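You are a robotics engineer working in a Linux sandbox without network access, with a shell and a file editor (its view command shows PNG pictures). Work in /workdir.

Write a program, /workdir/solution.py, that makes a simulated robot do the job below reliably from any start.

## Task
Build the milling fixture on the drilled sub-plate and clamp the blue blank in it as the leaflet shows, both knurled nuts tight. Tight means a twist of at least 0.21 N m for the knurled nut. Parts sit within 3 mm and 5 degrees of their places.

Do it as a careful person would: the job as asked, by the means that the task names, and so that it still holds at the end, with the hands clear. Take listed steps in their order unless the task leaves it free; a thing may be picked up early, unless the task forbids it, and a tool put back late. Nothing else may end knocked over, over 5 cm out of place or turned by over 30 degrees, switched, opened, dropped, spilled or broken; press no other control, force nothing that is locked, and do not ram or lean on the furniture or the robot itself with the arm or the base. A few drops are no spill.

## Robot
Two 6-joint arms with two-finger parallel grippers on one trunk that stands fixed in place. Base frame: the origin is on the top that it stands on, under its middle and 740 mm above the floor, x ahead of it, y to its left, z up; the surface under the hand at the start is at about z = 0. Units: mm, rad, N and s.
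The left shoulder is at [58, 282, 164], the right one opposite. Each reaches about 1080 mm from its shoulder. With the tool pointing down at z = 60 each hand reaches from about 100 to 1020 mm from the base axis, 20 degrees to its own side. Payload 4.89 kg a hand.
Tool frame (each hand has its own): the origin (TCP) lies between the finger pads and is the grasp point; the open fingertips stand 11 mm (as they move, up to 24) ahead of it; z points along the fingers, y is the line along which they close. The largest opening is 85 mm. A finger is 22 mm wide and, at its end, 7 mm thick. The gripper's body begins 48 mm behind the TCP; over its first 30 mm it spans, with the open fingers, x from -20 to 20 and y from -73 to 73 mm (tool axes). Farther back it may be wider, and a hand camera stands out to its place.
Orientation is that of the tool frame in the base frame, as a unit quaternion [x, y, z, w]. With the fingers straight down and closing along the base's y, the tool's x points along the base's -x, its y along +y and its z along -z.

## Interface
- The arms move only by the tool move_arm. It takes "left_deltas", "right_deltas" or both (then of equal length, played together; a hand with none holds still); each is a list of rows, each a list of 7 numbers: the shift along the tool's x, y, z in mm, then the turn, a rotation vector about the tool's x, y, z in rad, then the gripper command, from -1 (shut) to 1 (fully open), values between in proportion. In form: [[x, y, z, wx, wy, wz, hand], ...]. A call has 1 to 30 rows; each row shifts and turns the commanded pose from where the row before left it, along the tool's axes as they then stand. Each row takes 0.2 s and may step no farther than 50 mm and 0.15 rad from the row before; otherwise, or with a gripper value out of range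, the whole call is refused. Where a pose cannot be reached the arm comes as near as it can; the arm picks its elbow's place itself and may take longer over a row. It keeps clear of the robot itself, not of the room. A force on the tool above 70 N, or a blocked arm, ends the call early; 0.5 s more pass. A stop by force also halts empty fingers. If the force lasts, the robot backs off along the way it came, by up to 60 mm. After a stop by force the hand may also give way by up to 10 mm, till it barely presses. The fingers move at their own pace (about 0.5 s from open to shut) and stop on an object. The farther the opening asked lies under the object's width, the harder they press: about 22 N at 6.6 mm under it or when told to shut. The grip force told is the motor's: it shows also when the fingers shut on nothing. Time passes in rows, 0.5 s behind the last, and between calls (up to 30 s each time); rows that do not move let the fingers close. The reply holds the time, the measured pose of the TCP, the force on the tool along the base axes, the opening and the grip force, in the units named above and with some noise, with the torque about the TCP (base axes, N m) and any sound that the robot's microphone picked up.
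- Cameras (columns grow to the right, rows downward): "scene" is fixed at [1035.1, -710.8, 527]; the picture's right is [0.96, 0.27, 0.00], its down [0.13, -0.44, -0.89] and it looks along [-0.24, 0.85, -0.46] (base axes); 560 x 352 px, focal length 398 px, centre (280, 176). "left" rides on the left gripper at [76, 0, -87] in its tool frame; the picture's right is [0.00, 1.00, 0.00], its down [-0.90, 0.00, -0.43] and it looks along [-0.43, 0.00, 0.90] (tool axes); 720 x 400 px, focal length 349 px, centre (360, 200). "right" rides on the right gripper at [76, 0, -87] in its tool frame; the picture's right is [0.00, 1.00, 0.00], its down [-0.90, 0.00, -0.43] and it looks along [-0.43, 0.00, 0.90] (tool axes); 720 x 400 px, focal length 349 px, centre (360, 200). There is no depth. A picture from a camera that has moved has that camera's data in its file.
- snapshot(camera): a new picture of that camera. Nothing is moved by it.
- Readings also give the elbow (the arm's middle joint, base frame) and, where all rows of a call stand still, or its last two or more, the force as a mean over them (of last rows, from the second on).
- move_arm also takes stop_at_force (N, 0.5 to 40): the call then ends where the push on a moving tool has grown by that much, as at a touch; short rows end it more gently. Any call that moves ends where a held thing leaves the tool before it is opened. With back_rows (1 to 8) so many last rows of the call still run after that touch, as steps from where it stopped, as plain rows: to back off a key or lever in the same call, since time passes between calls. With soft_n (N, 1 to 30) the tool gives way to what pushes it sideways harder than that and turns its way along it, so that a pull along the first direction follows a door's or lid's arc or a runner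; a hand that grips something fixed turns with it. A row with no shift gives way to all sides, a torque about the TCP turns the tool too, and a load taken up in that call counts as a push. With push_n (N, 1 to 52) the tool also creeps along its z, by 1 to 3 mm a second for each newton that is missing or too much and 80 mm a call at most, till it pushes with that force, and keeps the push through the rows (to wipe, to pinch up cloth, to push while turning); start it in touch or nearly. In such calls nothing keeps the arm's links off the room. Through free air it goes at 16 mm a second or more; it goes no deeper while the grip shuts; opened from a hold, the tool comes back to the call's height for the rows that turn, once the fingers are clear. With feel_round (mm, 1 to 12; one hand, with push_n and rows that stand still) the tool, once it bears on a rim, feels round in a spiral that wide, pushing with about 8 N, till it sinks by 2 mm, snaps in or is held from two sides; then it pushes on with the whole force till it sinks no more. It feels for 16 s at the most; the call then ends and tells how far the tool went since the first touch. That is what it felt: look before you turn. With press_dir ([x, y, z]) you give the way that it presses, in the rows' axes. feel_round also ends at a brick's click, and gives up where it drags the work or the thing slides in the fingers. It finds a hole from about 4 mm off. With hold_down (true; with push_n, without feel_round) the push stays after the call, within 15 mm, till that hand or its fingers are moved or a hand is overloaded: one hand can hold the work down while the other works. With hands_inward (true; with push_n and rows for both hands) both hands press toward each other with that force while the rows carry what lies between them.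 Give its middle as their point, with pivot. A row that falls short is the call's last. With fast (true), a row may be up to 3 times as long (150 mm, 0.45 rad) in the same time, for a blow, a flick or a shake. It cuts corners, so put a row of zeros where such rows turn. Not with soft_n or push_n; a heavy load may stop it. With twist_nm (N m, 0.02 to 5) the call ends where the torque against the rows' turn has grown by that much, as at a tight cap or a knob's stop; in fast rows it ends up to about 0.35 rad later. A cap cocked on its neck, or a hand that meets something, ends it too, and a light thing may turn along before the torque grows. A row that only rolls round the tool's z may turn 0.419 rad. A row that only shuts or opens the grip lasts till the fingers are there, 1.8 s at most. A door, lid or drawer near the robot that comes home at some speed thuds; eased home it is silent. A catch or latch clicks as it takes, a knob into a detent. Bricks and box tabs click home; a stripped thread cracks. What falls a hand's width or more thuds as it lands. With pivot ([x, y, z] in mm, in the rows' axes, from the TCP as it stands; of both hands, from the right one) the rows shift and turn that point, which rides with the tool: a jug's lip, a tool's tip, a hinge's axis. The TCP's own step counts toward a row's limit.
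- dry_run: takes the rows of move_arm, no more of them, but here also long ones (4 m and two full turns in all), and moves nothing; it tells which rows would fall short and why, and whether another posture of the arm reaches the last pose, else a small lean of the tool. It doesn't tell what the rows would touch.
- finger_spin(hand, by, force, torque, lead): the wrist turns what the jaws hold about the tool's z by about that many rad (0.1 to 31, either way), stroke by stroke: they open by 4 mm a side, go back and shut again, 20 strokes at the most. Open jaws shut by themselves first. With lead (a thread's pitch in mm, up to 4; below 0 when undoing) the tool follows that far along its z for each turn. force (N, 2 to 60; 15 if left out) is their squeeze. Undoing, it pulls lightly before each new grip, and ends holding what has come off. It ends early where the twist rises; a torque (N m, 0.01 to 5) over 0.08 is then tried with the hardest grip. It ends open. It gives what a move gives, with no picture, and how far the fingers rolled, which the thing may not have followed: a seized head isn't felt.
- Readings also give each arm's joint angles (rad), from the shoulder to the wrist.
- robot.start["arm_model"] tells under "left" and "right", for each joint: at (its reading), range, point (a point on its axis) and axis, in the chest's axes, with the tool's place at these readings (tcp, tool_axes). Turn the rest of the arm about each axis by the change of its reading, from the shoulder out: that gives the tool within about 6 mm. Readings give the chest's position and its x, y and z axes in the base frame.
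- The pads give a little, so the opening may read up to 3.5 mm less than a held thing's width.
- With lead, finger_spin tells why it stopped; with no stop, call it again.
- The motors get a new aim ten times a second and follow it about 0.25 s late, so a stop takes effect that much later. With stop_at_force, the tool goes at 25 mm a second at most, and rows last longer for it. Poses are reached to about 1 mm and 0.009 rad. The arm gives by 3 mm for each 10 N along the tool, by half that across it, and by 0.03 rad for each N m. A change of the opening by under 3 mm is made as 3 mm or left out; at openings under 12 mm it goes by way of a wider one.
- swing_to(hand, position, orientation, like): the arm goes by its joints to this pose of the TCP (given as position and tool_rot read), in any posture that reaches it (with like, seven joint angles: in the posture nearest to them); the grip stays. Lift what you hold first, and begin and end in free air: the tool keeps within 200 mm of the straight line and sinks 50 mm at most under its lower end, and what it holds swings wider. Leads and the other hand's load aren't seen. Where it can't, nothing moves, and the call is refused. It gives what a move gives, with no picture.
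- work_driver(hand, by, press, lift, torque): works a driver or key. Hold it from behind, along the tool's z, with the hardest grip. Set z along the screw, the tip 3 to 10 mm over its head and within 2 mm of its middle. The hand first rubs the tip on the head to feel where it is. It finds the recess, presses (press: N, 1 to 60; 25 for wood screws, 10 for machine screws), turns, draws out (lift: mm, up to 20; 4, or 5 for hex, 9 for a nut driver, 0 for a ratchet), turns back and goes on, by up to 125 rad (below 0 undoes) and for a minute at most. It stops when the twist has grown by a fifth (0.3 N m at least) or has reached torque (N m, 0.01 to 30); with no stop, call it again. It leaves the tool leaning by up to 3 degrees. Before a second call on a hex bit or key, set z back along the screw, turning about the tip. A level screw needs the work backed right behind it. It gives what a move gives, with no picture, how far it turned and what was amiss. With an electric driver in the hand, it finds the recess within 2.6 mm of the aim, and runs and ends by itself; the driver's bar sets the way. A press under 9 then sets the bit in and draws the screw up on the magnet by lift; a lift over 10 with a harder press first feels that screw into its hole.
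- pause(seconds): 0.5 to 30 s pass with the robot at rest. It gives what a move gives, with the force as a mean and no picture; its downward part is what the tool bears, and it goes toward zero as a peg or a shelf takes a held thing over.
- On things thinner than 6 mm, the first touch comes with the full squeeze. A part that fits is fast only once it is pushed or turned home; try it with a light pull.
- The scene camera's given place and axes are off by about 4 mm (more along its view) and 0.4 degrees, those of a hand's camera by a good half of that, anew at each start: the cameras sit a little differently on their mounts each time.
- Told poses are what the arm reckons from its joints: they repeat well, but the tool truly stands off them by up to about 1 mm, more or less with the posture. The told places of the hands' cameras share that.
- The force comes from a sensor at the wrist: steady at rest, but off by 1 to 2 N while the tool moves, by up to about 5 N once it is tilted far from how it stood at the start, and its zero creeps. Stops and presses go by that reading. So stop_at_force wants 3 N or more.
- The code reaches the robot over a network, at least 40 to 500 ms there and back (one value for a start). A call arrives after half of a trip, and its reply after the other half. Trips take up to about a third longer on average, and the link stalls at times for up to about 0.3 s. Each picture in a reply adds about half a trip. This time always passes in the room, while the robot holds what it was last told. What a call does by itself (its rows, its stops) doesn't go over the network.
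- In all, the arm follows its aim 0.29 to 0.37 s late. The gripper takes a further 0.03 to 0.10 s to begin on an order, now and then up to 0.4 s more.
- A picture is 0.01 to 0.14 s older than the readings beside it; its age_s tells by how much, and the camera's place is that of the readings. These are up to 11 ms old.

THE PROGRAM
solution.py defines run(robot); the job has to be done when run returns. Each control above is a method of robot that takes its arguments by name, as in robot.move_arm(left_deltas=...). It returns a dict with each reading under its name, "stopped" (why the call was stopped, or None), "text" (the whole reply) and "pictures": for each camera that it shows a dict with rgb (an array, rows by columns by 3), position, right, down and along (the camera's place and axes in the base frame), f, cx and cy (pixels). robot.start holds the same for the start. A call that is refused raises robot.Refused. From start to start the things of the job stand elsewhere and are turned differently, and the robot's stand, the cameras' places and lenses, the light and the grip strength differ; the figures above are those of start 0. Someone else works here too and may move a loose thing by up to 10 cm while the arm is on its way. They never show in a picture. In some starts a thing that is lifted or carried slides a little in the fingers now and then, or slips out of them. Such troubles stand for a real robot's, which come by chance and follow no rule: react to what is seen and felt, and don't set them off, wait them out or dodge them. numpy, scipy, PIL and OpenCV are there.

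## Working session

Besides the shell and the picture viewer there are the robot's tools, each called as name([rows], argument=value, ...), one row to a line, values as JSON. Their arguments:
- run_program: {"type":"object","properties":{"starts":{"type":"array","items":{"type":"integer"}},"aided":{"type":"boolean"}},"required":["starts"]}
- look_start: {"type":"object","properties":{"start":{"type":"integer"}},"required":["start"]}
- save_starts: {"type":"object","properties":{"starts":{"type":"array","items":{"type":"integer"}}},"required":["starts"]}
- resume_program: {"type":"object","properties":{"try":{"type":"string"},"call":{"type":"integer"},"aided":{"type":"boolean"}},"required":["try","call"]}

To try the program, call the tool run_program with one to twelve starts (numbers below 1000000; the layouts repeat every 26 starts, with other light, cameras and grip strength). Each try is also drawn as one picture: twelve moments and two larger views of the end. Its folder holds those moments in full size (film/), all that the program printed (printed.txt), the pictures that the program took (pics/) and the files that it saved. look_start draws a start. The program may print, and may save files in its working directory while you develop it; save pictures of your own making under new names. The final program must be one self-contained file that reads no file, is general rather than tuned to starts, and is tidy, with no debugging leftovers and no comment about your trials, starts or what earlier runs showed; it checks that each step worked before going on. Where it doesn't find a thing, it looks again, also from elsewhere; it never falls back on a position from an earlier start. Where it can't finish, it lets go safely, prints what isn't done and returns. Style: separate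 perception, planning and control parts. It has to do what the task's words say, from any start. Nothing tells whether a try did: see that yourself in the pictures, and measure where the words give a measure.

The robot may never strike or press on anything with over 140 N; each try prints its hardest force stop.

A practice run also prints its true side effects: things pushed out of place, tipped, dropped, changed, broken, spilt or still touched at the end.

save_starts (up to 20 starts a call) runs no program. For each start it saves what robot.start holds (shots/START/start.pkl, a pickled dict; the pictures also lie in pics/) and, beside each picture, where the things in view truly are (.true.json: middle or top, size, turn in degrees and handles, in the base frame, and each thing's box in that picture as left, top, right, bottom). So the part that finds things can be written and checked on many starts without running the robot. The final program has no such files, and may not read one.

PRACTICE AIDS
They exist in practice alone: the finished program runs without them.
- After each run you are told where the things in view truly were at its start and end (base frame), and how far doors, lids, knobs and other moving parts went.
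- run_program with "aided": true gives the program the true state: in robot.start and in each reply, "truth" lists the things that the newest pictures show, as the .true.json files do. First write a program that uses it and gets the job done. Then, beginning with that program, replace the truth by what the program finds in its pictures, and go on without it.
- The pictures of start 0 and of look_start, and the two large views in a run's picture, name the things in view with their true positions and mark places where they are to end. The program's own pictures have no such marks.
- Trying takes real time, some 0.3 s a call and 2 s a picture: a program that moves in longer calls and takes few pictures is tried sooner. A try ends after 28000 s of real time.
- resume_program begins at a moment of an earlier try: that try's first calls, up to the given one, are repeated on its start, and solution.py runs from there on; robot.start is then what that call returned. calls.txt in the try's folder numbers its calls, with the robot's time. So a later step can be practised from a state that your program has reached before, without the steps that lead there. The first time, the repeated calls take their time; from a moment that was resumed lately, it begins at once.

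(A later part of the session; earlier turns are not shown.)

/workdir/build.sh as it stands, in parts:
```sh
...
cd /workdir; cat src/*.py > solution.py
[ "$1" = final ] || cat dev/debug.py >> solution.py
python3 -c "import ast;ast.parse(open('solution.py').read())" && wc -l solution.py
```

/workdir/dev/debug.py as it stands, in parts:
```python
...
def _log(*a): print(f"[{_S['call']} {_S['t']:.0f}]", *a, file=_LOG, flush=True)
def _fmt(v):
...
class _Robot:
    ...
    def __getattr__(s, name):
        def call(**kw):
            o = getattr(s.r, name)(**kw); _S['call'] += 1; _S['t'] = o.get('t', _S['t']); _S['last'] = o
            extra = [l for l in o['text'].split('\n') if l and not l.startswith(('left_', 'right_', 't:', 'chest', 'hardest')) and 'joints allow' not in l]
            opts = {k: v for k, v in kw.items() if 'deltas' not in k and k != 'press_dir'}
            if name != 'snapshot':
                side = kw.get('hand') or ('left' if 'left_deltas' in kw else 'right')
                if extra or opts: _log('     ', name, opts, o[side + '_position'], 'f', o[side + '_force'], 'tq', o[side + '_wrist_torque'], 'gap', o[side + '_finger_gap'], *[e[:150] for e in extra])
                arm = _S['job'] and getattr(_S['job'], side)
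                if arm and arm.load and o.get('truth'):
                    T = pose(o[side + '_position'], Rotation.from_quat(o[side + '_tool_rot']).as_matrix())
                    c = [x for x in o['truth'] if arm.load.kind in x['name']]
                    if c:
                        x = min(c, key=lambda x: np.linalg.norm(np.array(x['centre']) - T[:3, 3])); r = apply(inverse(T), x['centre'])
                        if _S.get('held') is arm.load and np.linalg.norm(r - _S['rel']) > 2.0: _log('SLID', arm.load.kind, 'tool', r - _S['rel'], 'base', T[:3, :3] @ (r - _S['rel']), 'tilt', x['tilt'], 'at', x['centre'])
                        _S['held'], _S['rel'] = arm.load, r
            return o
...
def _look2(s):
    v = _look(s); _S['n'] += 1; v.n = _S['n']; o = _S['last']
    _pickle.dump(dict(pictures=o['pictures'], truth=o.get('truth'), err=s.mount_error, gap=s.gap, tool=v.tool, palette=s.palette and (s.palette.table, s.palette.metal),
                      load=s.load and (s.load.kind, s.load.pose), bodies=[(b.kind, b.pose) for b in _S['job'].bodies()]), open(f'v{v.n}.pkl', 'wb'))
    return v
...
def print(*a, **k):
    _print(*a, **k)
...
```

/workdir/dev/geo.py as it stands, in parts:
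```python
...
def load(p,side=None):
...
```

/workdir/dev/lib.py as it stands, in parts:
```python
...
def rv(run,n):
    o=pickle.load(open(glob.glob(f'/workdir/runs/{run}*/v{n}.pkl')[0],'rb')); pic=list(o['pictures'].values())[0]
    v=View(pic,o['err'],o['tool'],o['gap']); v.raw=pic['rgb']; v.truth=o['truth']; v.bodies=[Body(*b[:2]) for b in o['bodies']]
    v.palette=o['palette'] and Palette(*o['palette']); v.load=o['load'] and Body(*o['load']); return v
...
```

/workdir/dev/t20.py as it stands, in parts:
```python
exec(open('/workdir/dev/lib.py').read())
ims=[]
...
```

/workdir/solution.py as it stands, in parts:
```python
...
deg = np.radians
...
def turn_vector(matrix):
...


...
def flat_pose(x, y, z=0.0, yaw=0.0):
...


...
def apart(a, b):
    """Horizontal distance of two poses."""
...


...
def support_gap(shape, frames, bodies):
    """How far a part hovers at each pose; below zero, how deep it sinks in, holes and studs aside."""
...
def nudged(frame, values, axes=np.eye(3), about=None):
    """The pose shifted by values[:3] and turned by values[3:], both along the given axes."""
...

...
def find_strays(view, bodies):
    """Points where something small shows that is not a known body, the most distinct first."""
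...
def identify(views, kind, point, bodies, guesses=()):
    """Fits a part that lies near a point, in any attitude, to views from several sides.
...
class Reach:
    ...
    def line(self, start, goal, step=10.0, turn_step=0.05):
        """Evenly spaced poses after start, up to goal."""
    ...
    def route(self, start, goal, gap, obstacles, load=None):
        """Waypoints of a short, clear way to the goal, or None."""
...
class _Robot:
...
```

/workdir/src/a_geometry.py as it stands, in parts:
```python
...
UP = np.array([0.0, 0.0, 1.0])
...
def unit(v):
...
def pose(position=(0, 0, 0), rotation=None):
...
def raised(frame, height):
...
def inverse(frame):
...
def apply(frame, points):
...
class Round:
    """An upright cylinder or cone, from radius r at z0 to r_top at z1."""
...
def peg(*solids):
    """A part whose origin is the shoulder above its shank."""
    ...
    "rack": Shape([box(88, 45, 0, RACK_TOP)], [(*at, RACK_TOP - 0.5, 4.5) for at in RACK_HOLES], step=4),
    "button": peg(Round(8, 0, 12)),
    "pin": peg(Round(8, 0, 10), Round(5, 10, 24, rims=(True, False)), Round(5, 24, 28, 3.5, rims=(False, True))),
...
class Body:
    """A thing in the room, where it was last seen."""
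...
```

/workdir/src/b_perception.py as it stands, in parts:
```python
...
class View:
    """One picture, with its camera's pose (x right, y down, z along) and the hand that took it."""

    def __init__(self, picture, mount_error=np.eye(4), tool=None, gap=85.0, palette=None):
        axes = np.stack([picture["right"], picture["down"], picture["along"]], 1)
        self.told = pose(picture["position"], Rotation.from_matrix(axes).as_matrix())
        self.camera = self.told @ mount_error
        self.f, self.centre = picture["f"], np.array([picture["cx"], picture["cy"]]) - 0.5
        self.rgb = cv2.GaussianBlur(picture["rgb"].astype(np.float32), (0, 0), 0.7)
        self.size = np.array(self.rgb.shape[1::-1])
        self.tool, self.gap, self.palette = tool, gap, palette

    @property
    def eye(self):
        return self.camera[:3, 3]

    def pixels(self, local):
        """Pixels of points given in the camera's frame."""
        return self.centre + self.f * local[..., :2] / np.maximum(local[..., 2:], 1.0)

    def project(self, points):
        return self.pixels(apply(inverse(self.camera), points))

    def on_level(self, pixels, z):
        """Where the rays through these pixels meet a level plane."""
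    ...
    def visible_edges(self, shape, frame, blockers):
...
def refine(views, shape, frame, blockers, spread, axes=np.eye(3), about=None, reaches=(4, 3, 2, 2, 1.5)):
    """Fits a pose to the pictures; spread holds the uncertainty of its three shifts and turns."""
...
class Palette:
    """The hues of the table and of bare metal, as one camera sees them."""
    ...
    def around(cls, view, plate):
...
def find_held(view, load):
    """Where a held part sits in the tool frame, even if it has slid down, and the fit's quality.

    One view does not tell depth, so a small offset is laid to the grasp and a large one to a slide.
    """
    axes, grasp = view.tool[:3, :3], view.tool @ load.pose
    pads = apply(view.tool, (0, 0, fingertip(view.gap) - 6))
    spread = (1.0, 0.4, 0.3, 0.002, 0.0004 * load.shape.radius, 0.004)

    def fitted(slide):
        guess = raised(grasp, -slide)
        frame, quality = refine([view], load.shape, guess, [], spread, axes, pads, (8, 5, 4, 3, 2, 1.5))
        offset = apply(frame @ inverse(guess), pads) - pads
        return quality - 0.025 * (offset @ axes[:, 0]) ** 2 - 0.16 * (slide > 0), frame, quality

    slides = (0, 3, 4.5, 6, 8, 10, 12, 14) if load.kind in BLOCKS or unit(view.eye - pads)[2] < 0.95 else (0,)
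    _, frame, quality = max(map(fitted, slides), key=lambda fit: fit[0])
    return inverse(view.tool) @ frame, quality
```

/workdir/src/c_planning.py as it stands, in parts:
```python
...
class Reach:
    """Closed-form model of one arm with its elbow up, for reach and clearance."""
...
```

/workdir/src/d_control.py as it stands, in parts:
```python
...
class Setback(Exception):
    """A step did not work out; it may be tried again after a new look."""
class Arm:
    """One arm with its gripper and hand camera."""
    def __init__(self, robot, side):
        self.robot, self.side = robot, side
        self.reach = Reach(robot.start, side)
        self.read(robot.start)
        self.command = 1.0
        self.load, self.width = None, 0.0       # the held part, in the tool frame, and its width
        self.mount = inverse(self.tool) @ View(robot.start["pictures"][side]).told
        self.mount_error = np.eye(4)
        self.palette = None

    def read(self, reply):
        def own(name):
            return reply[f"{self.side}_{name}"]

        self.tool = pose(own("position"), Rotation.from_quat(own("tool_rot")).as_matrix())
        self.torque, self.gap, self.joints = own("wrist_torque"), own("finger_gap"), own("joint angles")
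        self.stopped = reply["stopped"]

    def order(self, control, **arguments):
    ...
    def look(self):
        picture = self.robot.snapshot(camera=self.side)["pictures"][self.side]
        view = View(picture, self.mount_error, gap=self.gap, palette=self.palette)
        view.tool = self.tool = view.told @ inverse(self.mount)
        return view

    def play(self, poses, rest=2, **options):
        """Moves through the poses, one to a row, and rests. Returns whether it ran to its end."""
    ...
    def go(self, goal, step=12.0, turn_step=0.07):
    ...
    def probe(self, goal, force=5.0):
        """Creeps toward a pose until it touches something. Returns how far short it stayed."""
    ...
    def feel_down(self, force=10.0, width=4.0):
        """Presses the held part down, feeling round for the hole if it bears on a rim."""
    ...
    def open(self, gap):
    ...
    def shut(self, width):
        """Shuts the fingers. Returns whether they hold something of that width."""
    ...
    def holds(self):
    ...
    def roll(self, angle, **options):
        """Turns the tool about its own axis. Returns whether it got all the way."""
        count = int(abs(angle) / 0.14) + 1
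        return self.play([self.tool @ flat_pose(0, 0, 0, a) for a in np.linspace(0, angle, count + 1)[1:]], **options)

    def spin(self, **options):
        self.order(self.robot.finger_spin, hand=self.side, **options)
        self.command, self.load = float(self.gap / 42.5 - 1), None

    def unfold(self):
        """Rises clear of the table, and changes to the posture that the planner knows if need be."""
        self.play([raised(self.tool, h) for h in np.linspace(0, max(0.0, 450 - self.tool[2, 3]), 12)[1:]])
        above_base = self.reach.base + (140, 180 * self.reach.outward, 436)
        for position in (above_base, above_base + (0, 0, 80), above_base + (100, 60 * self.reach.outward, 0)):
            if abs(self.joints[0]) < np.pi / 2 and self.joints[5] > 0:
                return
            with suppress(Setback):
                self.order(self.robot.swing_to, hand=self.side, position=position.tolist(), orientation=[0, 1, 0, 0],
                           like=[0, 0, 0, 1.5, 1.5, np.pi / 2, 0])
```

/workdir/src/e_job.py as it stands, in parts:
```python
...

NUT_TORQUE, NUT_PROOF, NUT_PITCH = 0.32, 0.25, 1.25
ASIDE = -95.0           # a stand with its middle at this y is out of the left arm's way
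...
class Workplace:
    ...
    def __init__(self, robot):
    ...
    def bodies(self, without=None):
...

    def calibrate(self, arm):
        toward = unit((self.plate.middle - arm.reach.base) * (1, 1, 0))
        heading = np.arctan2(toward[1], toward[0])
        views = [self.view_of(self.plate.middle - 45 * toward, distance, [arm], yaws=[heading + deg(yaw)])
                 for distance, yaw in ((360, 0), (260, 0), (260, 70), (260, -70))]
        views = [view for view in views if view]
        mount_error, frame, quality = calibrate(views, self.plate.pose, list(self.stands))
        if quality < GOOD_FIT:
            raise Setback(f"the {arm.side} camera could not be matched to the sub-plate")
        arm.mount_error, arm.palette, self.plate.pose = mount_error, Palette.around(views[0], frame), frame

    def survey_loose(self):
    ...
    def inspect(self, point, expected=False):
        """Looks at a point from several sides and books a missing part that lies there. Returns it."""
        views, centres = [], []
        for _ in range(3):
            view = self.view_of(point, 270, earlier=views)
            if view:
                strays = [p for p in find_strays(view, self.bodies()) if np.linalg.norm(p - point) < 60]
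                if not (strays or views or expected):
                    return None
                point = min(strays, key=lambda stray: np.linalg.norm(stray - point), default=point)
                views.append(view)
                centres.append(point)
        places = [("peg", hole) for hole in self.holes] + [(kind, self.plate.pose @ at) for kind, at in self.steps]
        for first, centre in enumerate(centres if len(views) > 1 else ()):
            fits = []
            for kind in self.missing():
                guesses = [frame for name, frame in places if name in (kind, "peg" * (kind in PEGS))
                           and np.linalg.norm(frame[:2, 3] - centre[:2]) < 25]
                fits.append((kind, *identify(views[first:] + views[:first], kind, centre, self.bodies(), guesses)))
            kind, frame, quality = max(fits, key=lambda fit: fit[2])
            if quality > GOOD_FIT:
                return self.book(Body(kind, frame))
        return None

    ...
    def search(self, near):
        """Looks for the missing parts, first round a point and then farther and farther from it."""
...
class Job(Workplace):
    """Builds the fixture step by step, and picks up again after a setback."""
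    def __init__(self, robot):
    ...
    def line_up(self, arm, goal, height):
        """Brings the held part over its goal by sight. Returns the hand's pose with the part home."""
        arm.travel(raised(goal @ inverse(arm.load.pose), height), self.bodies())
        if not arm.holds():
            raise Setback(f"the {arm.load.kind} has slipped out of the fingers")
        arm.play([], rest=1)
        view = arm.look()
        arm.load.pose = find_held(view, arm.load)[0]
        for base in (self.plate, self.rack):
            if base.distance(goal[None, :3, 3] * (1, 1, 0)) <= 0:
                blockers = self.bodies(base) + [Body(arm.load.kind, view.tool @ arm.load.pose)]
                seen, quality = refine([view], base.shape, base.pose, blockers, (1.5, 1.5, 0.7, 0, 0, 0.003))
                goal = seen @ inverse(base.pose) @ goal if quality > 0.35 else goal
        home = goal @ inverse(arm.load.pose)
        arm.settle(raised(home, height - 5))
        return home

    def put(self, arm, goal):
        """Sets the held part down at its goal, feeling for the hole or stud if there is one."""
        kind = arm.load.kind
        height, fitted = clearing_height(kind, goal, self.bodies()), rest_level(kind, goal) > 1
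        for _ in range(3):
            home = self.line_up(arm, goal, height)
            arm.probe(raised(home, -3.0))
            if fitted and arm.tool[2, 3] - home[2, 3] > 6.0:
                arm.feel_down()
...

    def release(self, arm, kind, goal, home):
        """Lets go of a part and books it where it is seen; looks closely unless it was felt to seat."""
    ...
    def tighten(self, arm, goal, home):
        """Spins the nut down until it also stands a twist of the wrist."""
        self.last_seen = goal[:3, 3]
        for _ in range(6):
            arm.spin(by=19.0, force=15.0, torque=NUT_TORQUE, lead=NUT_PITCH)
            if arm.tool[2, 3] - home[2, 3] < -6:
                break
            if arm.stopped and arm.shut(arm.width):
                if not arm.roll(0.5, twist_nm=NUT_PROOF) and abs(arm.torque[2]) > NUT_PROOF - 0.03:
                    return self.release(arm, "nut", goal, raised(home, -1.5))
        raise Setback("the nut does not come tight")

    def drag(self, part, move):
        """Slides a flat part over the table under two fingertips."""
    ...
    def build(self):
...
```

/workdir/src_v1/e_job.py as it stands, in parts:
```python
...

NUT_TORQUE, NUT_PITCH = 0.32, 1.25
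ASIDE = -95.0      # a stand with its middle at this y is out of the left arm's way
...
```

```bash
cd /workdir && python3 - <<'E'
import re
def sub(path,a,b,n=1):
    s=open(path).read(); assert s.count(a)>=1,(path,a); open(path,'w').write(s.replace(a,b) if n==0 else s.replace(a,b,n))
sub('src/b_perception.py','''    def __init__(self, picture, mount_error=np.eye(4), tool=None, gap=85.0, palette=None):
        axes = np.stack([picture["right"], picture["down"], picture["along"]], 1)
        self.told = pose(picture["position"], Rotation.from_matrix(axes).as_matrix())
''','''    def __init__(self, picture, mount_error=np.eye(4), tool=None, gap=85.0, palette=None, arm_error=np.eye(4)):
        axes = np.stack([picture["right"], picture["down"], picture["along"]], 1)
        self.told = arm_error @ pose(picture["position"], Rotation.from_matrix(axes).as_matrix())
''')
sub('src/d_control.py','''        self.reach = Reach(robot.start, side)
        self.read(robot.start)
''','''        self.reach = Reach(robot.start, side)
        self.error = np.eye(4)                  # takes the poses that this arm tells to the common frame
        self.read(robot.start)
''')
sub('src/d_control.py','''self.tool = pose(own("position"), Rotation.from_quat(own("tool_rot")).as_matrix())
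        self.torque, self.gap, self.joints = own("wrist_torque"), own("finger_gap"), own("joint angles")
        self.stopped = reply["stopped"]
''','''self.tool = self.error @ pose(own("position"), Rotation.from_quat(own("tool_rot")).as_matrix())
        self.gap, self.joints, self.stopped = own("finger_gap"), own("joint angles"), reply["stopped"]

    def correct(self, error):
        self.error, self.tool = error @ self.error, error @ self.tool

    def met_twist(self):
        """Whether the last call ended because the twist had risen to what was asked."""
        return "torque" in (self.stopped or "")
''')
sub('src/d_control.py','gap=self.gap, palette=self.palette)','gap=self.gap, palette=self.palette, arm_error=self.error)')
sub('src/e_job.py','''    def calibrate(self, arm):
''','''    def calibrate(self, arm):
        """Finds a camera's true mounting; the right arm is then matched to the left by the sub-plate."""
''')
sub('src/e_job.py','''        arm.mount_error, arm.palette, self.plate.pose = mount_error, Palette.around(views[0], frame), frame
''','''        arm.mount_error, arm.palette = mount_error, Palette.around(views[0], frame)
        if arm is self.left:
            self.plate.pose = frame
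        arm.correct(self.plate.pose @ inverse(frame))
''')
sub('src/e_job.py','''            if arm.stopped and arm.shut(arm.width):
                if not arm.roll(0.5, twist_nm=NUT_PROOF) and abs(arm.torque[2]) > NUT_PROOF - 0.03:
                    return self.release(arm, "nut", goal, raised(home, -1.5))
''','''            if arm.met_twist() and arm.shut(arm.width):
                arm.roll(0.5, twist_nm=NUT_PROOF)
                if arm.met_twist():
                    return self.release(arm, "nut", goal, raised(home, -1.5))
''')
sub('dev/debug.py',"err=s.mount_error, gap","err=s.mount_error, aerr=s.error, gap")
sub('dev/lib.py',"v=View(pic,o['err'],o['tool'],o['gap'])","v=View(pic,o['err'],o['tool'],o['gap'],None,o.get('aerr',np.eye(4)))")
E
grep -h "finger_spin" runs/022_start26/log.txt | sed -n '3p'; grep -h "twist_nm" runs/022_start26/log.txt | head -1; grep -n "stopped" runs/022_start26/calls.txt | head -3; sed -n 575,579p runs/022_start26/calls.txt | cut -c1-400
cat > dev/t21.py <<'E'
exec(open('/workdir/dev/lib.py').read())
import re
# plate re-fit in line_up views
for run in sys.argv[1:]:
  for l in open(glob.glob(f'/workdir/runs/{run}*/log.txt')[0]):
    m=re.search(r'find_held v(\d+)',l)
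    if not m: continue
    v=rv(run,int(m[1])); plate=v.bodies[0]; held=find_held(v,v.load)[0]
    bl=v.bodies[1:]+[Body(v.load.kind,v.tool@held)]; out=[]
    for reaches in ((4,3,2,2,1.5),(9,6,4,3,2,1.5),(12,9,6,4,3,2,1.5)):
        seen,q=refine([v],plate.shape,plate.pose,bl,(1.5,1.5,0.7,0,0,0.003),reaches=reaches)
        p=(v.tool@held)[:3,3]*(1,1,0)+24*UP; out+=[(apply(seen@inverse(plate.pose),p)-p).round(1),round(q,2)]
    print(run,m[1],v.load.kind,len(v.visible_edges(plate.shape,plate.pose,bl)),*out)
E
python3 dev/t21.py 022_start30 022_start26
```

```text
[575 1460]       finger_spin {'hand': 'left', 'by': 19.0, 'force': 15.0, 'torque': 0.32, 'lead': 1.25} [835.3, 18.1, 109.1] f [-0.4, 1.4, 0.2] tq [-0.21, -0.02, 0.03] gap 44.4 fingers rolled: 3.962 strokes: 4 stopped: the twist at the wrist rose to the torque asked for
[578 1463]       move_arm {'twist_nm': 0.25} [835.2, 18.1, 109.2] f [-0.1, 1.0, -0.1] tq [-0.06, -0.03, -0.38] gap 29.2 stopped in row 2 (left hand): the torque grew by the amount asked; the commanded pose is now the measured one
575 1459.5 s finger_spin
576 1460.9 s move_arm
577 1462.2 s move_arm
578 1463.4 s move_arm
579 1464.7 s move_arm
022_start30 17 button 188 [-0.4  0.4  0.8] 0.7 [-0.4  0.4  0.8] 0.7 [-0.4  0.4  0.8] 0.7
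022_start30 20 button 127 [-0.3  0.  -0.4] 0.72 [-0.3  0.  -0.4] 0.72 [-0.3  0.  -0.4] 0.72
022_start30 23 button 116 [-0.8 -0.2  0.2] 0.8 [-0.8 -0.2  0.2] 0.81 [-0.8 -0.2  0.2] 0.8
022_start30 26 pin 168 [-0.5 -0.4 -0.3] 0.69 [-0.5 -0.4 -0.3] 0.69 [-0.5 -0.4 -0.3] 0.69
022_start30 29 pin 184 [ 0.1 -3.  -0.8] 0.71 [ 0.1 -3.2 -0.8] 0.76 [ 0.1 -3.2 -0.8] 0.76
022_start30 32 pin 50 [-0.2  0.4  0.1] 0.84 [-0.2  0.4  0.1] 0.84 [-0.2  0.4  0.1] 0.84
022_start30 35 post 172 [-0.3 -0.7 -0.1] 0.7 [-0.3 -0.7 -0.1] 0.7 [-0.3 -0.7 -0.1] 0.7
022_start30 162 post 160 [-0.3 -0.7 -0.3] 0.7 [-0.3 -0.7 -0.3] 0.69 [-0.3 -0.7 -0.3] 0.69
022_start30 163 post 175 [-0.4 -0.7 -0.3] 0.66 [-0.4 -0.7 -0.3] 0.66 [-0.4 -0.7 -0.3] 0.66
022_start30 164 post 174 [-0.5 -0.5 -0.3] 0.66 [-0.5 -0.5 -0.3] 0.66 [-0.5 -0.5 -0.3] 0.66
022_start30 177 post 325 [ 0.6 -0.3  1.1] 0.43 [ 0.8 -3.2  0.4] 0.74 [ 0.8 -3.2  0.4] 0.74
022_start30 181 post 159 [-0.7 -3.9 -0.1] 0.75 [-0.7 -3.9 -0.1] 0.75 [-0.7 -3.9 -0.1] 0.75
022_start30 185 blank 141 [-0.1 -3.4 -0.2] 0.71 [-0.1 -3.4 -0.2] 0.71 [-0.1 -3.4 -0.2] 0.71
022_start30 188 strap 75 [-0.4 -3.7 -0.2] 0.93 [-0.4 -3.7 -0.2] 0.93 [-0.4 -3.7 -0.2] 0.93
022_start30 191 strap 156 [ 0.6 -1.   0.2] 0.43 [ 0.6 -3.2  0.1] 0.83 [ 0.6 -3.2  0.1] 0.83
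022_start30 194 washer 131 [-0.6 -1.4  0.1] 0.47 [-0.6 -3.   0. ] 0.8 [-0.6 -3.   0. ] 0.78
022_start30 197 washer 182 [0.7 0.3 0.2] 0.49 [ 0.7 -3.3  0. ] 0.84 [ 0.7 -3.3  0. ] 0.84
022_start30 200 nut 123 [-0.4 -0.2  0.1] 0.44 [-0.4 -3.   0.1] 0.73 [-0.4 -3.   0.1] 0.73
022_start30 205 nut 24 [-0.1  0.1 -0.1] 0.52 [-0.1  0.1 -0.1] 0.53 [-0.1  0.1 -0.1] 0.53
022_start30 208 nut 181 [0.5 0.2 0.1] 0.48 [ 0.5 -3.3  0.1] 0.84 [ 0.5 -3.3  0.1] 0.84
022_start26 22 button 196 [ 1.5  0.1 -0. ] 0.64 [ 1.5  0.1 -0. ] 0.64 [1.5 0.  0. ] 0.64
022_start26 28 button 24 [0.9 0.8 0.1] 0.39 [0.9 0.8 0.1] 0.39 [0.9 0.8 0.1] 0.4
022_start26 31 button 189 [ 0.2  0.6 -0.5] 0.66 [ 0.2  0.5 -0.5] 0.66 [ 0.2  0.6 -0.5] 0.66
022_start26 34 button 116 [ 1.  -0.4 -0.2] 0.7 [ 1.  -0.4 -0.2] 0.69 [ 1.  -0.4 -0.2] 0.7
022_start26 39 button 262 [ 0.7 -0.8 -0.3] 0.66 [ 0.7 -0.8 -0.3] 0.65 [ 0.8 -0.8 -0.3] 0.66
022_start26 44 pin 162 [ 1.6 -0.  -0.3] 0.69 [ 1.6 -0.  -0.3] 0.69 [ 1.6 -0.  -0.3] 0.69
022_start26 47 pin 47 [ 1.   0.7 -0.3] 0.92 [ 1.   0.7 -0.3] 0.92 [ 1.   0.7 -0.3] 0.92
022_start26 50 post 172 [-0.5 -0.3 -0.3] 0.67 [-0.5 -0.3 -0.3] 0.67 [-0.5 -0.3 -0.3] 0.67
022_start26 53 post 131 [ 1.  -0.2 -0.3] 0.82 [ 1.  -0.2 -0.3] 0.82 [ 1.  -0.2 -0.3] 0.82
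022_start26 56 post 172 [-0.7 -0.5 -0.2] 0.68 [-0.8 -0.5 -0.2] 0.68 [-0.7 -0.5 -0.3] 0.68
022_start26 63 blank 141 [0.5 0.  0.1] 0.81 [0.5 0.  0.1] 0.81 [0.5 0.  0.1] 0.81
022_start26 66 strap 157 [ 0.9  0.1 -0.3] 0.79 [ 0.9  0.1 -0.3] 0.79 [ 0.9  0.1 -0.3] 0.79
022_start26 74 strap 157 [ 1.4 -0.1 -0. ] 0.81 [ 1.4 -0.1 -0. ] 0.81 [ 1.4 -0.1 -0. ] 0.81
022_start26 77 washer 135 [ 1.1 -0.1 -0. ] 0.79 [ 1.1 -0.1 -0. ] 0.79 [ 1.1 -0.1 -0. ] 0.79
022_start26 80 washer 181 [1.2 0.1 0. ] 0.84 [1.2 0.1 0. ] 0.84 [1.2 0.1 0. ] 0.84
022_start26 83 nut 128 [ 1.2 -0.1 -0.2] 0.78 [ 1.2 -0.1 -0.2] 0.78 [ 1.2 -0.1 -0.2] 0.78
022_start26 86 nut 31 [ 0.9 -0.3 -0. ] 0.48 [ 0.9 -0.3 -0. ] 0.48 [ 0.9 -0.3 -0. ] 0.48
022_start26 89 nut 180 [ 1.3 -0.1  0.3] 0.84 [ 1.3 -0.1  0.3] 0.84 [ 1.3 -0.1  0.3] 0.84
```

```bash
cd /workdir && python3 - <<'E'
def sub(path,a,b,n=1):
    s=open(path).read(); assert s.count(a)>=1,(path,a); open(path,'w').write(s.replace(a,b) if n==0 else s.replace(a,b,n))
sub('src/a_geometry.py','"button": peg(Round(8, 0, 12)),','"button": peg(Round(8, 0, 12, 7.6)),')
sub('src/b_perception.py','''        return quality - 0.025 * (offset @ axes[:, 0]) ** 2 - 0.16 * (slide > 0), frame, quality
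''','''        doubt = 0.16 + 0.06 * offset ** 2 if slide else 0.025 * offset ** 2
        return quality - doubt, frame, quality
''')
sub('src/b_perception.py','offset = apply(frame @ inverse(guess), pads) - pads','offset = (apply(frame @ inverse(guess), pads) - pads) @ axes[:, 0]')
sub('src/b_perception.py','unit(view.eye - pads)[2] < 0.95','unit(view.eye - pads)[2] < 0.9')
sub('src/e_job.py','''                seen, quality = refine([view], base.shape, base.pose, blockers, (1.5, 1.5, 0.7, 0, 0, 0.003))
''','''                seen, quality = refine([view], base.shape, base.pose, blockers, (1.5, 1.5, 0.7, 0, 0, 0.003),
                                       reaches=(9, 6, 4, 3, 2, 1.5))
''')
sub('src/e_job.py','''        for _ in range(3):
            home = self.line_up(arm, goal, height)
            arm.probe(raised(home, -3.0))
            if fitted and arm.tool[2, 3] - home[2, 3] > 6.0:
                arm.feel_down()
            if fitted and 1.5 < arm.tool[2, 3] - home[2, 3] < 7.0:
                arm.probe(raised(arm.tool, -10.0), 10.0)
            if arm.tool[2, 3] - home[2, 3] < 7.0 and arm.holds():
                return self.release(arm, kind, goal, home)
            arm.go(raised(arm.tool, home[2, 3] + height - arm.tool[2, 3]), 5.0)
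''','''        floor = (goal @ inverse(arm.load.pose))[2, 3]       # the hand's height at the end if nothing has slid
        for _ in range(3):
            home = self.line_up(arm, goal, height)
            arm.probe(raised(home, min(floor - home[2, 3], 0) - 3.0))
            if fitted and arm.height - floor > 6.0:
                arm.feel_down()
            if fitted and 1.5 < arm.height - floor < 7.0:
                arm.probe(raised(arm.tool, -10.0), 10.0)
            if arm.height < max(floor + 7.0, home[2, 3] + 3.0) and arm.holds():
                return self.release(arm, kind, goal, home)
            arm.go(raised(arm.tool, home[2, 3] + height - arm.height), 5.0)
''')
s=open('src/e_job.py').read().replace('arm.tool[2, 3]','arm.height'); open('src/e_job.py','w').write(s)
sub('src/d_control.py','''    def correct(self, error):''','''    @property
    def height(self):
        return self.tool[2, 3]

    def correct(self, error):''')
sub('src/d_control.py','450 - self.tool[2, 3]','450 - self.height')
E
cat > /tmp/x_nut.py <<'E'

# experiment: static twist on both nuts
def run(robot):
    R=_Robot(robot); st=robot.start
    def rd(o,tag): print(tag, o['left_position'], 'tq', o['left_wrist_torque'], 'gap', o['left_finger_gap'], 'grip', o['left_finger_force'], 'stopped', repr(o['stopped']), [ (x['centre'],x['yaw']) for x in o.get('truth') or [] if 'nut' in x['name']])
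    mv=lambda rows,**k: robot.move_arm(left_deltas=rows,**k)
    def test():
        rd(mv([[0]*6+[-1]]),'shut'); rd(mv([[0]*6+[-1]]*3),'rest')
        for i in range(5): rd(mv([[0,0,0,0,0,0.015,-1]]+[[0]*6+[-1]]*3),'step')
        rd(mv([[0,0,0,0,0,0.1,-1]]+[[0]*6+[-1]]*3),'big')
        rd(mv([[0,0,0,0,0,0.1,-1]]*3,twist_nm=0.25),'twist')
        rd(mv([[0]*6+[0.05]]),'open'); o=mv([[0]*6+[0.05]]*2); return o
    rd(st,'start'); o=test()
    T=pose(o['left_position'],Rotation.from_quat(o['left_tool_rot']).as_matrix())
    def rows(ds): return [[*map(float,T[:3,:3].T@np.array(d,float)),0,0,0,0.05] for d in ds]
    mv(rows([(0,0,25)]*2+[(0,-23,0)]*8+[(0,0,0)]*2)); mv(rows([(0,0,-10)]*5+[(0,0,0)]*2),stop_at_force=6)
    test()
E
./build.sh && cat /tmp/x_nut.py >> solution.py
```

```text
2066 solution.py
```

resume_program(try="022_start26", call=628, aided=true)

```text
start 26: the program ran to its end; ended at 1775 s after 24 calls; force stops 0; side effects: sample leaflet was pushed out of place; picture: runs/023_start26/film.png
truly, at the start (base frame, mm): heel post middle [815.0, -256.0, 34.0], turned -180.0 degrees; heel post middle [815.0, -212.0, 34.0], turned -180.0 degrees; locating pin middle [815.0, -168.0, 26.0], turned -180.0 degrees; locating pin middle [815.0, -124.0, 26.0], turned -180.0 degrees; rest button middle [865.0, -256.0, 18.0], turned -180.0 degrees; rest button middle [865.0, -212.0, 18.0], turned -180.0 degrees; rest button middle [865.0, -168.0, 18.0], turned -180.0 degrees; milling blank middle [993.0, 107.0, 12.0], turned 75.0 degrees; strap clamp middle [723.0, 313.0, 6.0], turned 121.0 degrees; thick washer middle [933.0, 344.0, 4.0], turned 153.0 degrees; strap clamp middle [828.0, 408.0, 6.0], turned 97.0 degrees; thick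 washer middle [930.0, 389.0, 4.0], turned 177.0 degrees; knurled nut middle [1000.0, 360.0, 9.0], turned -153.0 degrees; knurled nut middle [953.0, 289.0, 9.0], turned 158.0 degrees; leaflet middle [547.0, 125.0, 133.0], turned 83.0 degrees; calculator middle [500.0, 580.0, 10.0], turned 76.0 degrees
truly, at the end (base frame, mm): heel post middle [835.0, -18.0, 40.0], turned -120.0 degrees; heel post middle [835.0, 238.0, 40.0], turned 166.0 degrees; locating pin middle [835.0, 86.0, 32.0], turned 0.0 degrees; locating pin middle [835.0, 134.0, 32.0], turned 123.0 degrees; rest button middle [851.0, 52.0, 24.0], turned 120.0 degrees; rest button middle [835.0, 168.0, 24.0], turned -71.0 degrees; milling blank middle [835.0, 109.0, 48.0], turned 90.0 degrees; strap clamp middle [835.0, 13.0, 66.0], turned -90.0 degrees; thick washer middle [834.0, 18.0, 76.0], turned 139.0 degrees; strap clamp middle [836.0, 207.0, 66.0], turned 91.0 degrees; thick washer middle [834.0, 202.0, 76.0], turned 177.0 degrees; knurled nut middle [835.0, 202.0, 89.0], turned 2.0 degrees; knurled nut middle [835.0, 18.0, 89.0], turned 98.0 degrees; leaflet middle [545.0, -97.0, 133.0], turned 84.0 degrees
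] gap 29.2 grip 35.8 stopped None [([835.0, 202.0, 89.0], 4.0), ([835.0, 18.0, 89.0], 101.0)]
step [834.9, 201.6, 110.3] tq [-0.12, -0.11, 0.29] gap 29.2 grip 35.4 stopped None [([835.0, 202.0, 89.0], 3.0), ([835.0, 18.0, 89.0], 101.0)]
step [834.9, 201.6, 110.3] tq [0.01, -0.07, 0.26] gap 29.2 grip 35.7 stopped None [([835.0, 202.0, 89.0], 3.0), ([835.0, 18.0, 89.0], 101.0)]
step [834.9, 201.6, 110.3] tq [-0.34, -0.01, 0.34] gap 29.2 grip 35.6 stopped None [([835.0, 202.0, 89.0], 3.0), ([835.0, 18.0, 89.0], 101.0)]
step [834.9, 201.6, 110.3] tq [-0.13, -0.01, 0.41] gap 29.2 grip 36.1 stopped None [([835.0, 202.0, 89.0], 2.0), ([835.0, 18.0, 89.0], 101.0)]
big [835.0, 201.6, 110.2] tq [-0.21, -0.07, 0.39] gap 29.5 grip 36.3 stopped None [([835.0, 202.0, 89.0], 2.0), ([835.0, 18.0, 89.0], 101.0)]
twist [834.9, 201.7, 110.1] tq [-0.17, -0.03, 0.05] gap 29.5 grip 35.8 stopped None [([835.0, 202.0, 89.0], 1.0), ([835.0, 18.0, 89.0], 101.0)]
open [834.9, 201.7, 110.1] tq [-0.14, -0.07, 0.02] gap 44.4 grip 0.0 stopped None [([835.0, 202.0, 89.0], 2.0), ([835.0, 18.0, 89.0], 101.0)]
shut [834.8, 18.0, 110.1] tq [-0.39, 0.08, 0.16] gap 29.5 grip 35.8 stopped None [([835.0, 202.0, 89.0], 2.0), ([835.0, 18.0, 89.0], 101.0)]
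rest [834.8, 18.0, 110.1] tq [-0.16, 0.01, 0.15] gap 29.5 grip 35.6 stopped None [([835.0, 202.0, 89.0], 2.0), ([835.0, 18.0, 89.0], 101.0)]
step [834.8, 18.0, 110.1] tq [-0.27, 0.09, 0.3] gap 29.5 grip 36.0 stopped None [([835.0, 202.0, 89.0], 2.0), ([835.0, 18.0, 89.0], 101.0)]
step [834.8, 18.0, 110.0] tq [0.06, -0.13, 0.29] gap 29.5 grip 35.2 stopped None [([835.0, 202.0, 89.0], 2.0), ([835.0, 18.0, 89.0], 100.0)]
step [834.8, 18.0, 109.9] tq [0.01, -0.11, 0.26] gap 29.5 grip 35.5 stopped None [([835.0, 202.0, 89.0], 2.0), ([835.0, 18.0, 89.0], 100.0)]
step [834.8, 18.0, 109.9] tq [0.03, -0.13, 0.25] gap 29.5 grip 35.7 stopped None [([835.0, 202.0, 89.0], 2.0), ([835.0, 18.0, 89.0], 99.0)]
step [834.8, 18.0, 109.8] tq [-0.08, -0.05, 0.34] gap 29.5 grip 35.7 stopped None [([835.0, 202.0, 89.0], 2.0), ([835.0, 18.0, 89.0], 99.0)]
big [835.0, 18.0, 109.7] tq [-0.08, -0.19, 0.22] gap 30.0 grip 35.8 stopped None [([835.0, 202.0, 89.0], 2.0), ([835.0, 18.0, 89.0], 98.0)]
twist [834.9, 18.0, 109.7] tq [-0.12, -0.05, 0.21] gap 29.2 grip 35.5 stopped None [([835.0, 202.0, 89.0], 2.0), ([835.0, 18.0, 89.0], 98.0)]
open [834.9, 18.0, 109.7] tq [-0.13, -0.06, 0.03] gap 44.4 grip 0.0 stopped None [([835.0, 202.0, 89.0], 2.0), ([835.0, 18.0, 89.0], 98.0)]
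```

```bash
cd /workdir && head -4 runs/023_start26/printed.txt | cut -c1-250; ls -la --time-style=full-iso runs/022_start26/ | sort -k7 | sed -n '2,4p;$p'; ls -la --time-style=full-iso runs/022_start30/log.txt runs/023_start26/printed.txt; tail -1 runs/022_start*/log.txt; du -sh runs; df -h /workdir | tail -1
```

```text
start [834.9, 201.6, 110.2] tq [-0.14, -0.02, 0.02] gap 44.4 grip 0.0 stopped 'the twist at the wrist rose to the torque asked for' [([835.0, 202.0, 89.0], 4.0), ([835.0, 18.0, 89.0], 101.0)]
shut [834.9, 201.6, 110.3] tq [-0.03, -0.11, -0.01] gap 28.8 grip 36.0 stopped None [([835.0, 202.0, 89.0], 4.0), ([835.0, 18.0, 89.0], 101.0)]
rest [834.9, 201.6, 110.3] tq [0.06, -0.07, 0.0] gap 28.8 grip 35.7 stopped None [([835.0, 202.0, 89.0], 4.0), ([835.0, 18.0, 89.0], 101.0)]
step [834.9, 201.6, 110.3] tq [-0.13, -0.08, 0.33] gap 29.2 grip 35.8 stopped None [([835.0, 202.0, 89.0], 4.0), ([835.0, 18.0, 89.0], 101.0)]
-rw-r--r--  1 agent agent   23966 1970-01-01 00:00:00.000000000 +0000 calls.txt
-rw-r--r--  1 agent agent 1482304 1970-01-01 00:00:00.000000000 +0000 film.png
-rw-r--r--  1 agent agent  102826 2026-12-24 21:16:35.111024004 +0000 solution.py
drwxr-xr-x 48 agent agent    4096 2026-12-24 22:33:13.871109654 +0000 ..
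-rw-r--r-- 1 agent agent 63674 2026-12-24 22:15:13.883158155 +0000 runs/022_start30/log.txt
-rw-r--r-- 1 agent agent  3026 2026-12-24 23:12:57.879002591 +0000 runs/023_start26/printed.txt
2.0G	runs
/dev/vda        252G  3.4G   78G   5% /tail: option used in invalid context -- 1
```

```bash
cd /workdir && for d in runs/019* runs/020* runs/021* runs/022*; do echo $d $(stat -c %y $d/solution.py | cut -c12-19) $(stat -c %y $d/log.txt | cut -c12-19) $(tail -n1 $d/log.txt | cut -c1-60); done; for d in runs/022*; do tail -n1 $d/log.txt; done; nproc
```

```text
runs/019_start27 19:35:10 19:54:36 [522 1307] END cpu 31
runs/019_start28 19:35:10 19:37:44 [90 184] END cpu 9
runs/020_start26 19:56:20 20:06:59 [330 709] END cpu 35
runs/020_start29 19:56:40 20:18:41 [523 1387] END cpu 60
runs/020_start30 19:56:40 19:59:59 [124 225] END cpu 12
runs/020_start31 19:56:37 20:16:28 [519 1287] END cpu 43
runs/020_start32 19:56:21 20:16:43 [524 1268] END cpu 33
runs/020_start33 19:56:22 20:00:21 [146 274] END cpu 14
runs/020_start34 19:56:21 20:18:52 [540 1405] END cpu 64
runs/020_start35 19:56:39 20:05:57 [334 642] END cpu 23
runs/021_start53 20:25:26 20:39:06 [490 936] END cpu 33
runs/021_start54 20:25:27 20:35:43 [334 646] END cpu 34
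runs/021_start57 20:25:26 20:30:58 [213 369] END cpu 17
runs/021_start58 20:25:26 20:31:04 [215 364] END cpu 15
runs/022_start26 21:16:35 22:25:11 [1108 2805] END cpu 306
runs/022_start30 21:16:35 22:15:13 [1111 2652] END cpu 564
[1108 2805] END cpu 306
[1111 2652] END cpu 564
2
```

```bash
cd /workdir && python3 - <<'E'
def sub(path,a,b,n=1):
    s=open(path).read(); assert s.count(a)>=1,(path,a); open(path,'w').write(s.replace(a,b) if n==0 else s.replace(a,b,n))
sub('src/e_job.py','''        """Spins the nut down until it also stands a twist of the wrist."""
        self.last_seen = goal[:3, 3]
        for _ in range(6):
            arm.spin(by=19.0, force=15.0, torque=NUT_TORQUE, lead=NUT_PITCH)
            if arm.height - home[2, 3] < -6:
                break
            if arm.met_twist() and arm.shut(arm.width):
                arm.roll(0.5, twist_nm=NUT_PROOF)
                if arm.met_twist():
                    return self.release(arm, "nut", goal, raised(home, -1.5))
        raise Setback("the nut does not come tight")
''','''        """Spins the nut down until the wrist has felt the full twist twice in a row."""
        self.last_seen, felt = goal[:3, 3], []
        while len(felt) < 8 and arm.height > home[2, 3] - 6:
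            felt.append(arm.spin(NUT_TORQUE, NUT_PITCH))
            if felt[-2:] == [True, True]:
                return self.release(arm, "nut", goal, raised(home, 0.5))
        raise Setback("the nut does not come tight")
''')
sub('src/e_job.py','NUT_TORQUE, NUT_PROOF, NUT_PITCH = 0.32, 0.25, 1.25','NUT_TORQUE, NUT_PITCH = 0.32, 1.25')
sub('src/d_control.py','''
    def met_twist(self):
        """Whether the last call ended because the twist had risen to what was asked."""
        return "torque" in (self.stopped or "")
''','')
sub('src/d_control.py','''    def spin(self, **options):
        self.order(self.robot.finger_spin, hand=self.side, **options)
        self.command, self.load = float(self.gap / 42.5 - 1), None
''','''    def spin(self, torque, lead):
        """Runs a nut down by some turns and ends open. Returns whether the twist rose to that torque."""
        self.order(self.robot.finger_spin, hand=self.side, by=19.0, force=15.0, torque=torque, lead=lead)
        self.command, self.load = float(self.gap / 42.5 - 1), None
        return "rose to the torque" in (self.stopped or "")
''')
sub('src/d_control.py','''        """Turns the tool about its own axis. Returns whether it got all the way."""
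        count = int(abs(angle) / 0.14) + 1
        return self.play(''','''        """Turns the tool about its own axis."""
        count = int(abs(angle) / 0.14) + 1
        self.play(''')
E
cat > dev/chaos.py <<'E'

# ---- DEV ONLY: own drops and false beliefs, to practise the recovery
_C = dict(rng=None, left=CHAOS_DROPS, moves=CHAOS_MOVES, cut=None)
def _rng():
    if _C['rng'] is None:
        _C['rng'] = np.random.default_rng(int(_S['job'].left.robot.start['pictures']['left']['rgb'].sum()) + CHAOS_SEED)
    return _C['rng']
_travel = Arm.travel
def _travel2(s, goal, obstacles, gap=None):
    if s.load is not None and _C['left'] > 0 and sys._getframe(1).f_code.co_name == 'line_up' and _rng().random() < CHAOS_P.get(s.load.kind, 0):
        way = s.reach.route(s.tool, goal, s.gap, obstacles, s.load)
        if way:
            poses, at = [], s.tool
            for stop in way: poses += s.reach.line(at, stop, 24.0, 0.09); at = stop
            n = int(_rng().integers(0, len(poses))); _C['left'] -= 1; poses += [poses[-1]] * 4
            _log('CHAOS drop', s.load.kind, n, len(poses) - 4)
            path = poses[:n + 2]; steps = [inverse(a) @ b for a, b in zip([s.tool, *path], path)] + [np.eye(4)] * 3
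            rows = [[*map(float, st[:3, 3]), *map(float, turn_vector(st[:3, :3])), -1.0 if i < n else float((s.gap + 9) / 42.5 - 1)] for i, st in enumerate(steps)]
            cuts = [0] + ([max(1, len(rows) - 12)] if len(rows) > 30 else []) + [len(rows)]
            for a, b in zip(cuts, cuts[1:]):
                for k in range(a, b, 30): s.order(s.robot.move_arm, **{f"{s.side}_deltas": rows[k:min(b, k + 30)]})
            s.play([], rest=1); s.play([], rest=2)
            raise Setback('CHAOS drop')
    return _travel(s, goal, obstacles, gap)
Arm.travel = _travel2
_advance = Job.advance
def _advance2(s, kind, goal):
    parts = [p for p in s.loose if p.kind == kind and p.pose[2, 3] < 1 and p is not s.latest]
    if parts and _C['moves'] > 0 and _rng().random() < CHAOS_MOVE_P:
        p = min(parts, key=lambda p: apart(p.pose, goal))
        for _ in range(50):
            a, d = _rng().uniform(0, 6.28), _rng().uniform(15, 100)
            f = nudged(p.pose, np.array([d * np.cos(a), d * np.sin(a), 0, 0, 0, _rng().normal(0, 0.3)]))
            if f[0, 3] < 1000 and support_gap(p.shape, [raised(f, 3.0)], s.bodies(p))[0] > 2.9:
                _log('CHAOS belief', _fmt(p), _fmt(f)); p.pose = f; _C['moves'] -= 1; break
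    return _advance(s, kind, goal)
Job.advance = _advance2
E
cat > build.sh <<'E'
#!/bin/bash
# build.sh [final | "chaos settings"]
cd /workdir; cat src/*.py > solution.py
[ "$1" = final ] || cat dev/debug.py >> solution.py
if [ -n "$1" ] && [ "$1" != final ]; then echo "$1" >> solution.py; cat dev/chaos.py >> solution.py; fi
python3 -c "import ast;ast.parse(open('solution.py').read())" && wc -l solution.py
E
python3 - <<'E'
# dev guard: end a practice run after a set amount of robot time
s=open('/workdir/dev/debug.py').read()
s=s.replace("            o = getattr(s.r, name)(**kw);","            if _S['t'] > globals().get('TIME_CAP', 2600): raise RuntimeError('DEV time cap')\n            o = getattr(s.r, name)(**kw);")
open('/workdir/dev/debug.py','w').write(s)
E
cat > dev/t22.py <<'E'
exec(open('/workdir/dev/lib.py').read())
vs=[rv('022_start30',n) for n in (39,40,41)]
err=flat_pose(835.9,111.0,0,deg(90.2))@inverse(flat_pose(835.9,107.7,0,deg(89.9)))
for v in vs: v.told=err@v.told; v.camera=err@v.camera; v.tool=err@v.tool
for v in vs: print(find_strays(v,v.bodies))
p=np.array([836.2,-25,32]); B=vs[0].bodies
for k in ('post','pin','button'):
  for g in ([],[B[0].pose@pose((-128,0,24))]):
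    f,q=identify(vs,k,p,B,g); print(k,len(g),f[:3,3],f[2,2].round(2),round(q,2))
E
python3 dev/t22.py; ./build.sh "CHAOS_DROPS=3; CHAOS_MOVES=1; CHAOS_SEED=0; CHAOS_MOVE_P=0.15; CHAOS_P=dict(button=.15,pin=.15,post=.15,blank=.3,strap=.2,washer=.2,nut=.2)"
```

```text
[array([836.36, -16.36,  32.  ])]
[array([839.61, -22.51,  32.  ])]
[array([847.24, -15.99,  32.  ])]
post 0 [836.7  -17.11  23.85] 1.0 0.68
post 1 [836.67 -17.08  24.02] 1.0 0.68
pin 0 [838.76 -19.21  51.1 ] -0.93 0.22
pin 1 [838.76 -19.21  51.1 ] -0.93 0.22
button 0 [840.38 -19.49  58.9 ] 0.56 0.27
button 1 [840.38 -19.49  58.9 ] 0.56 0.27
2099 solution.py
```

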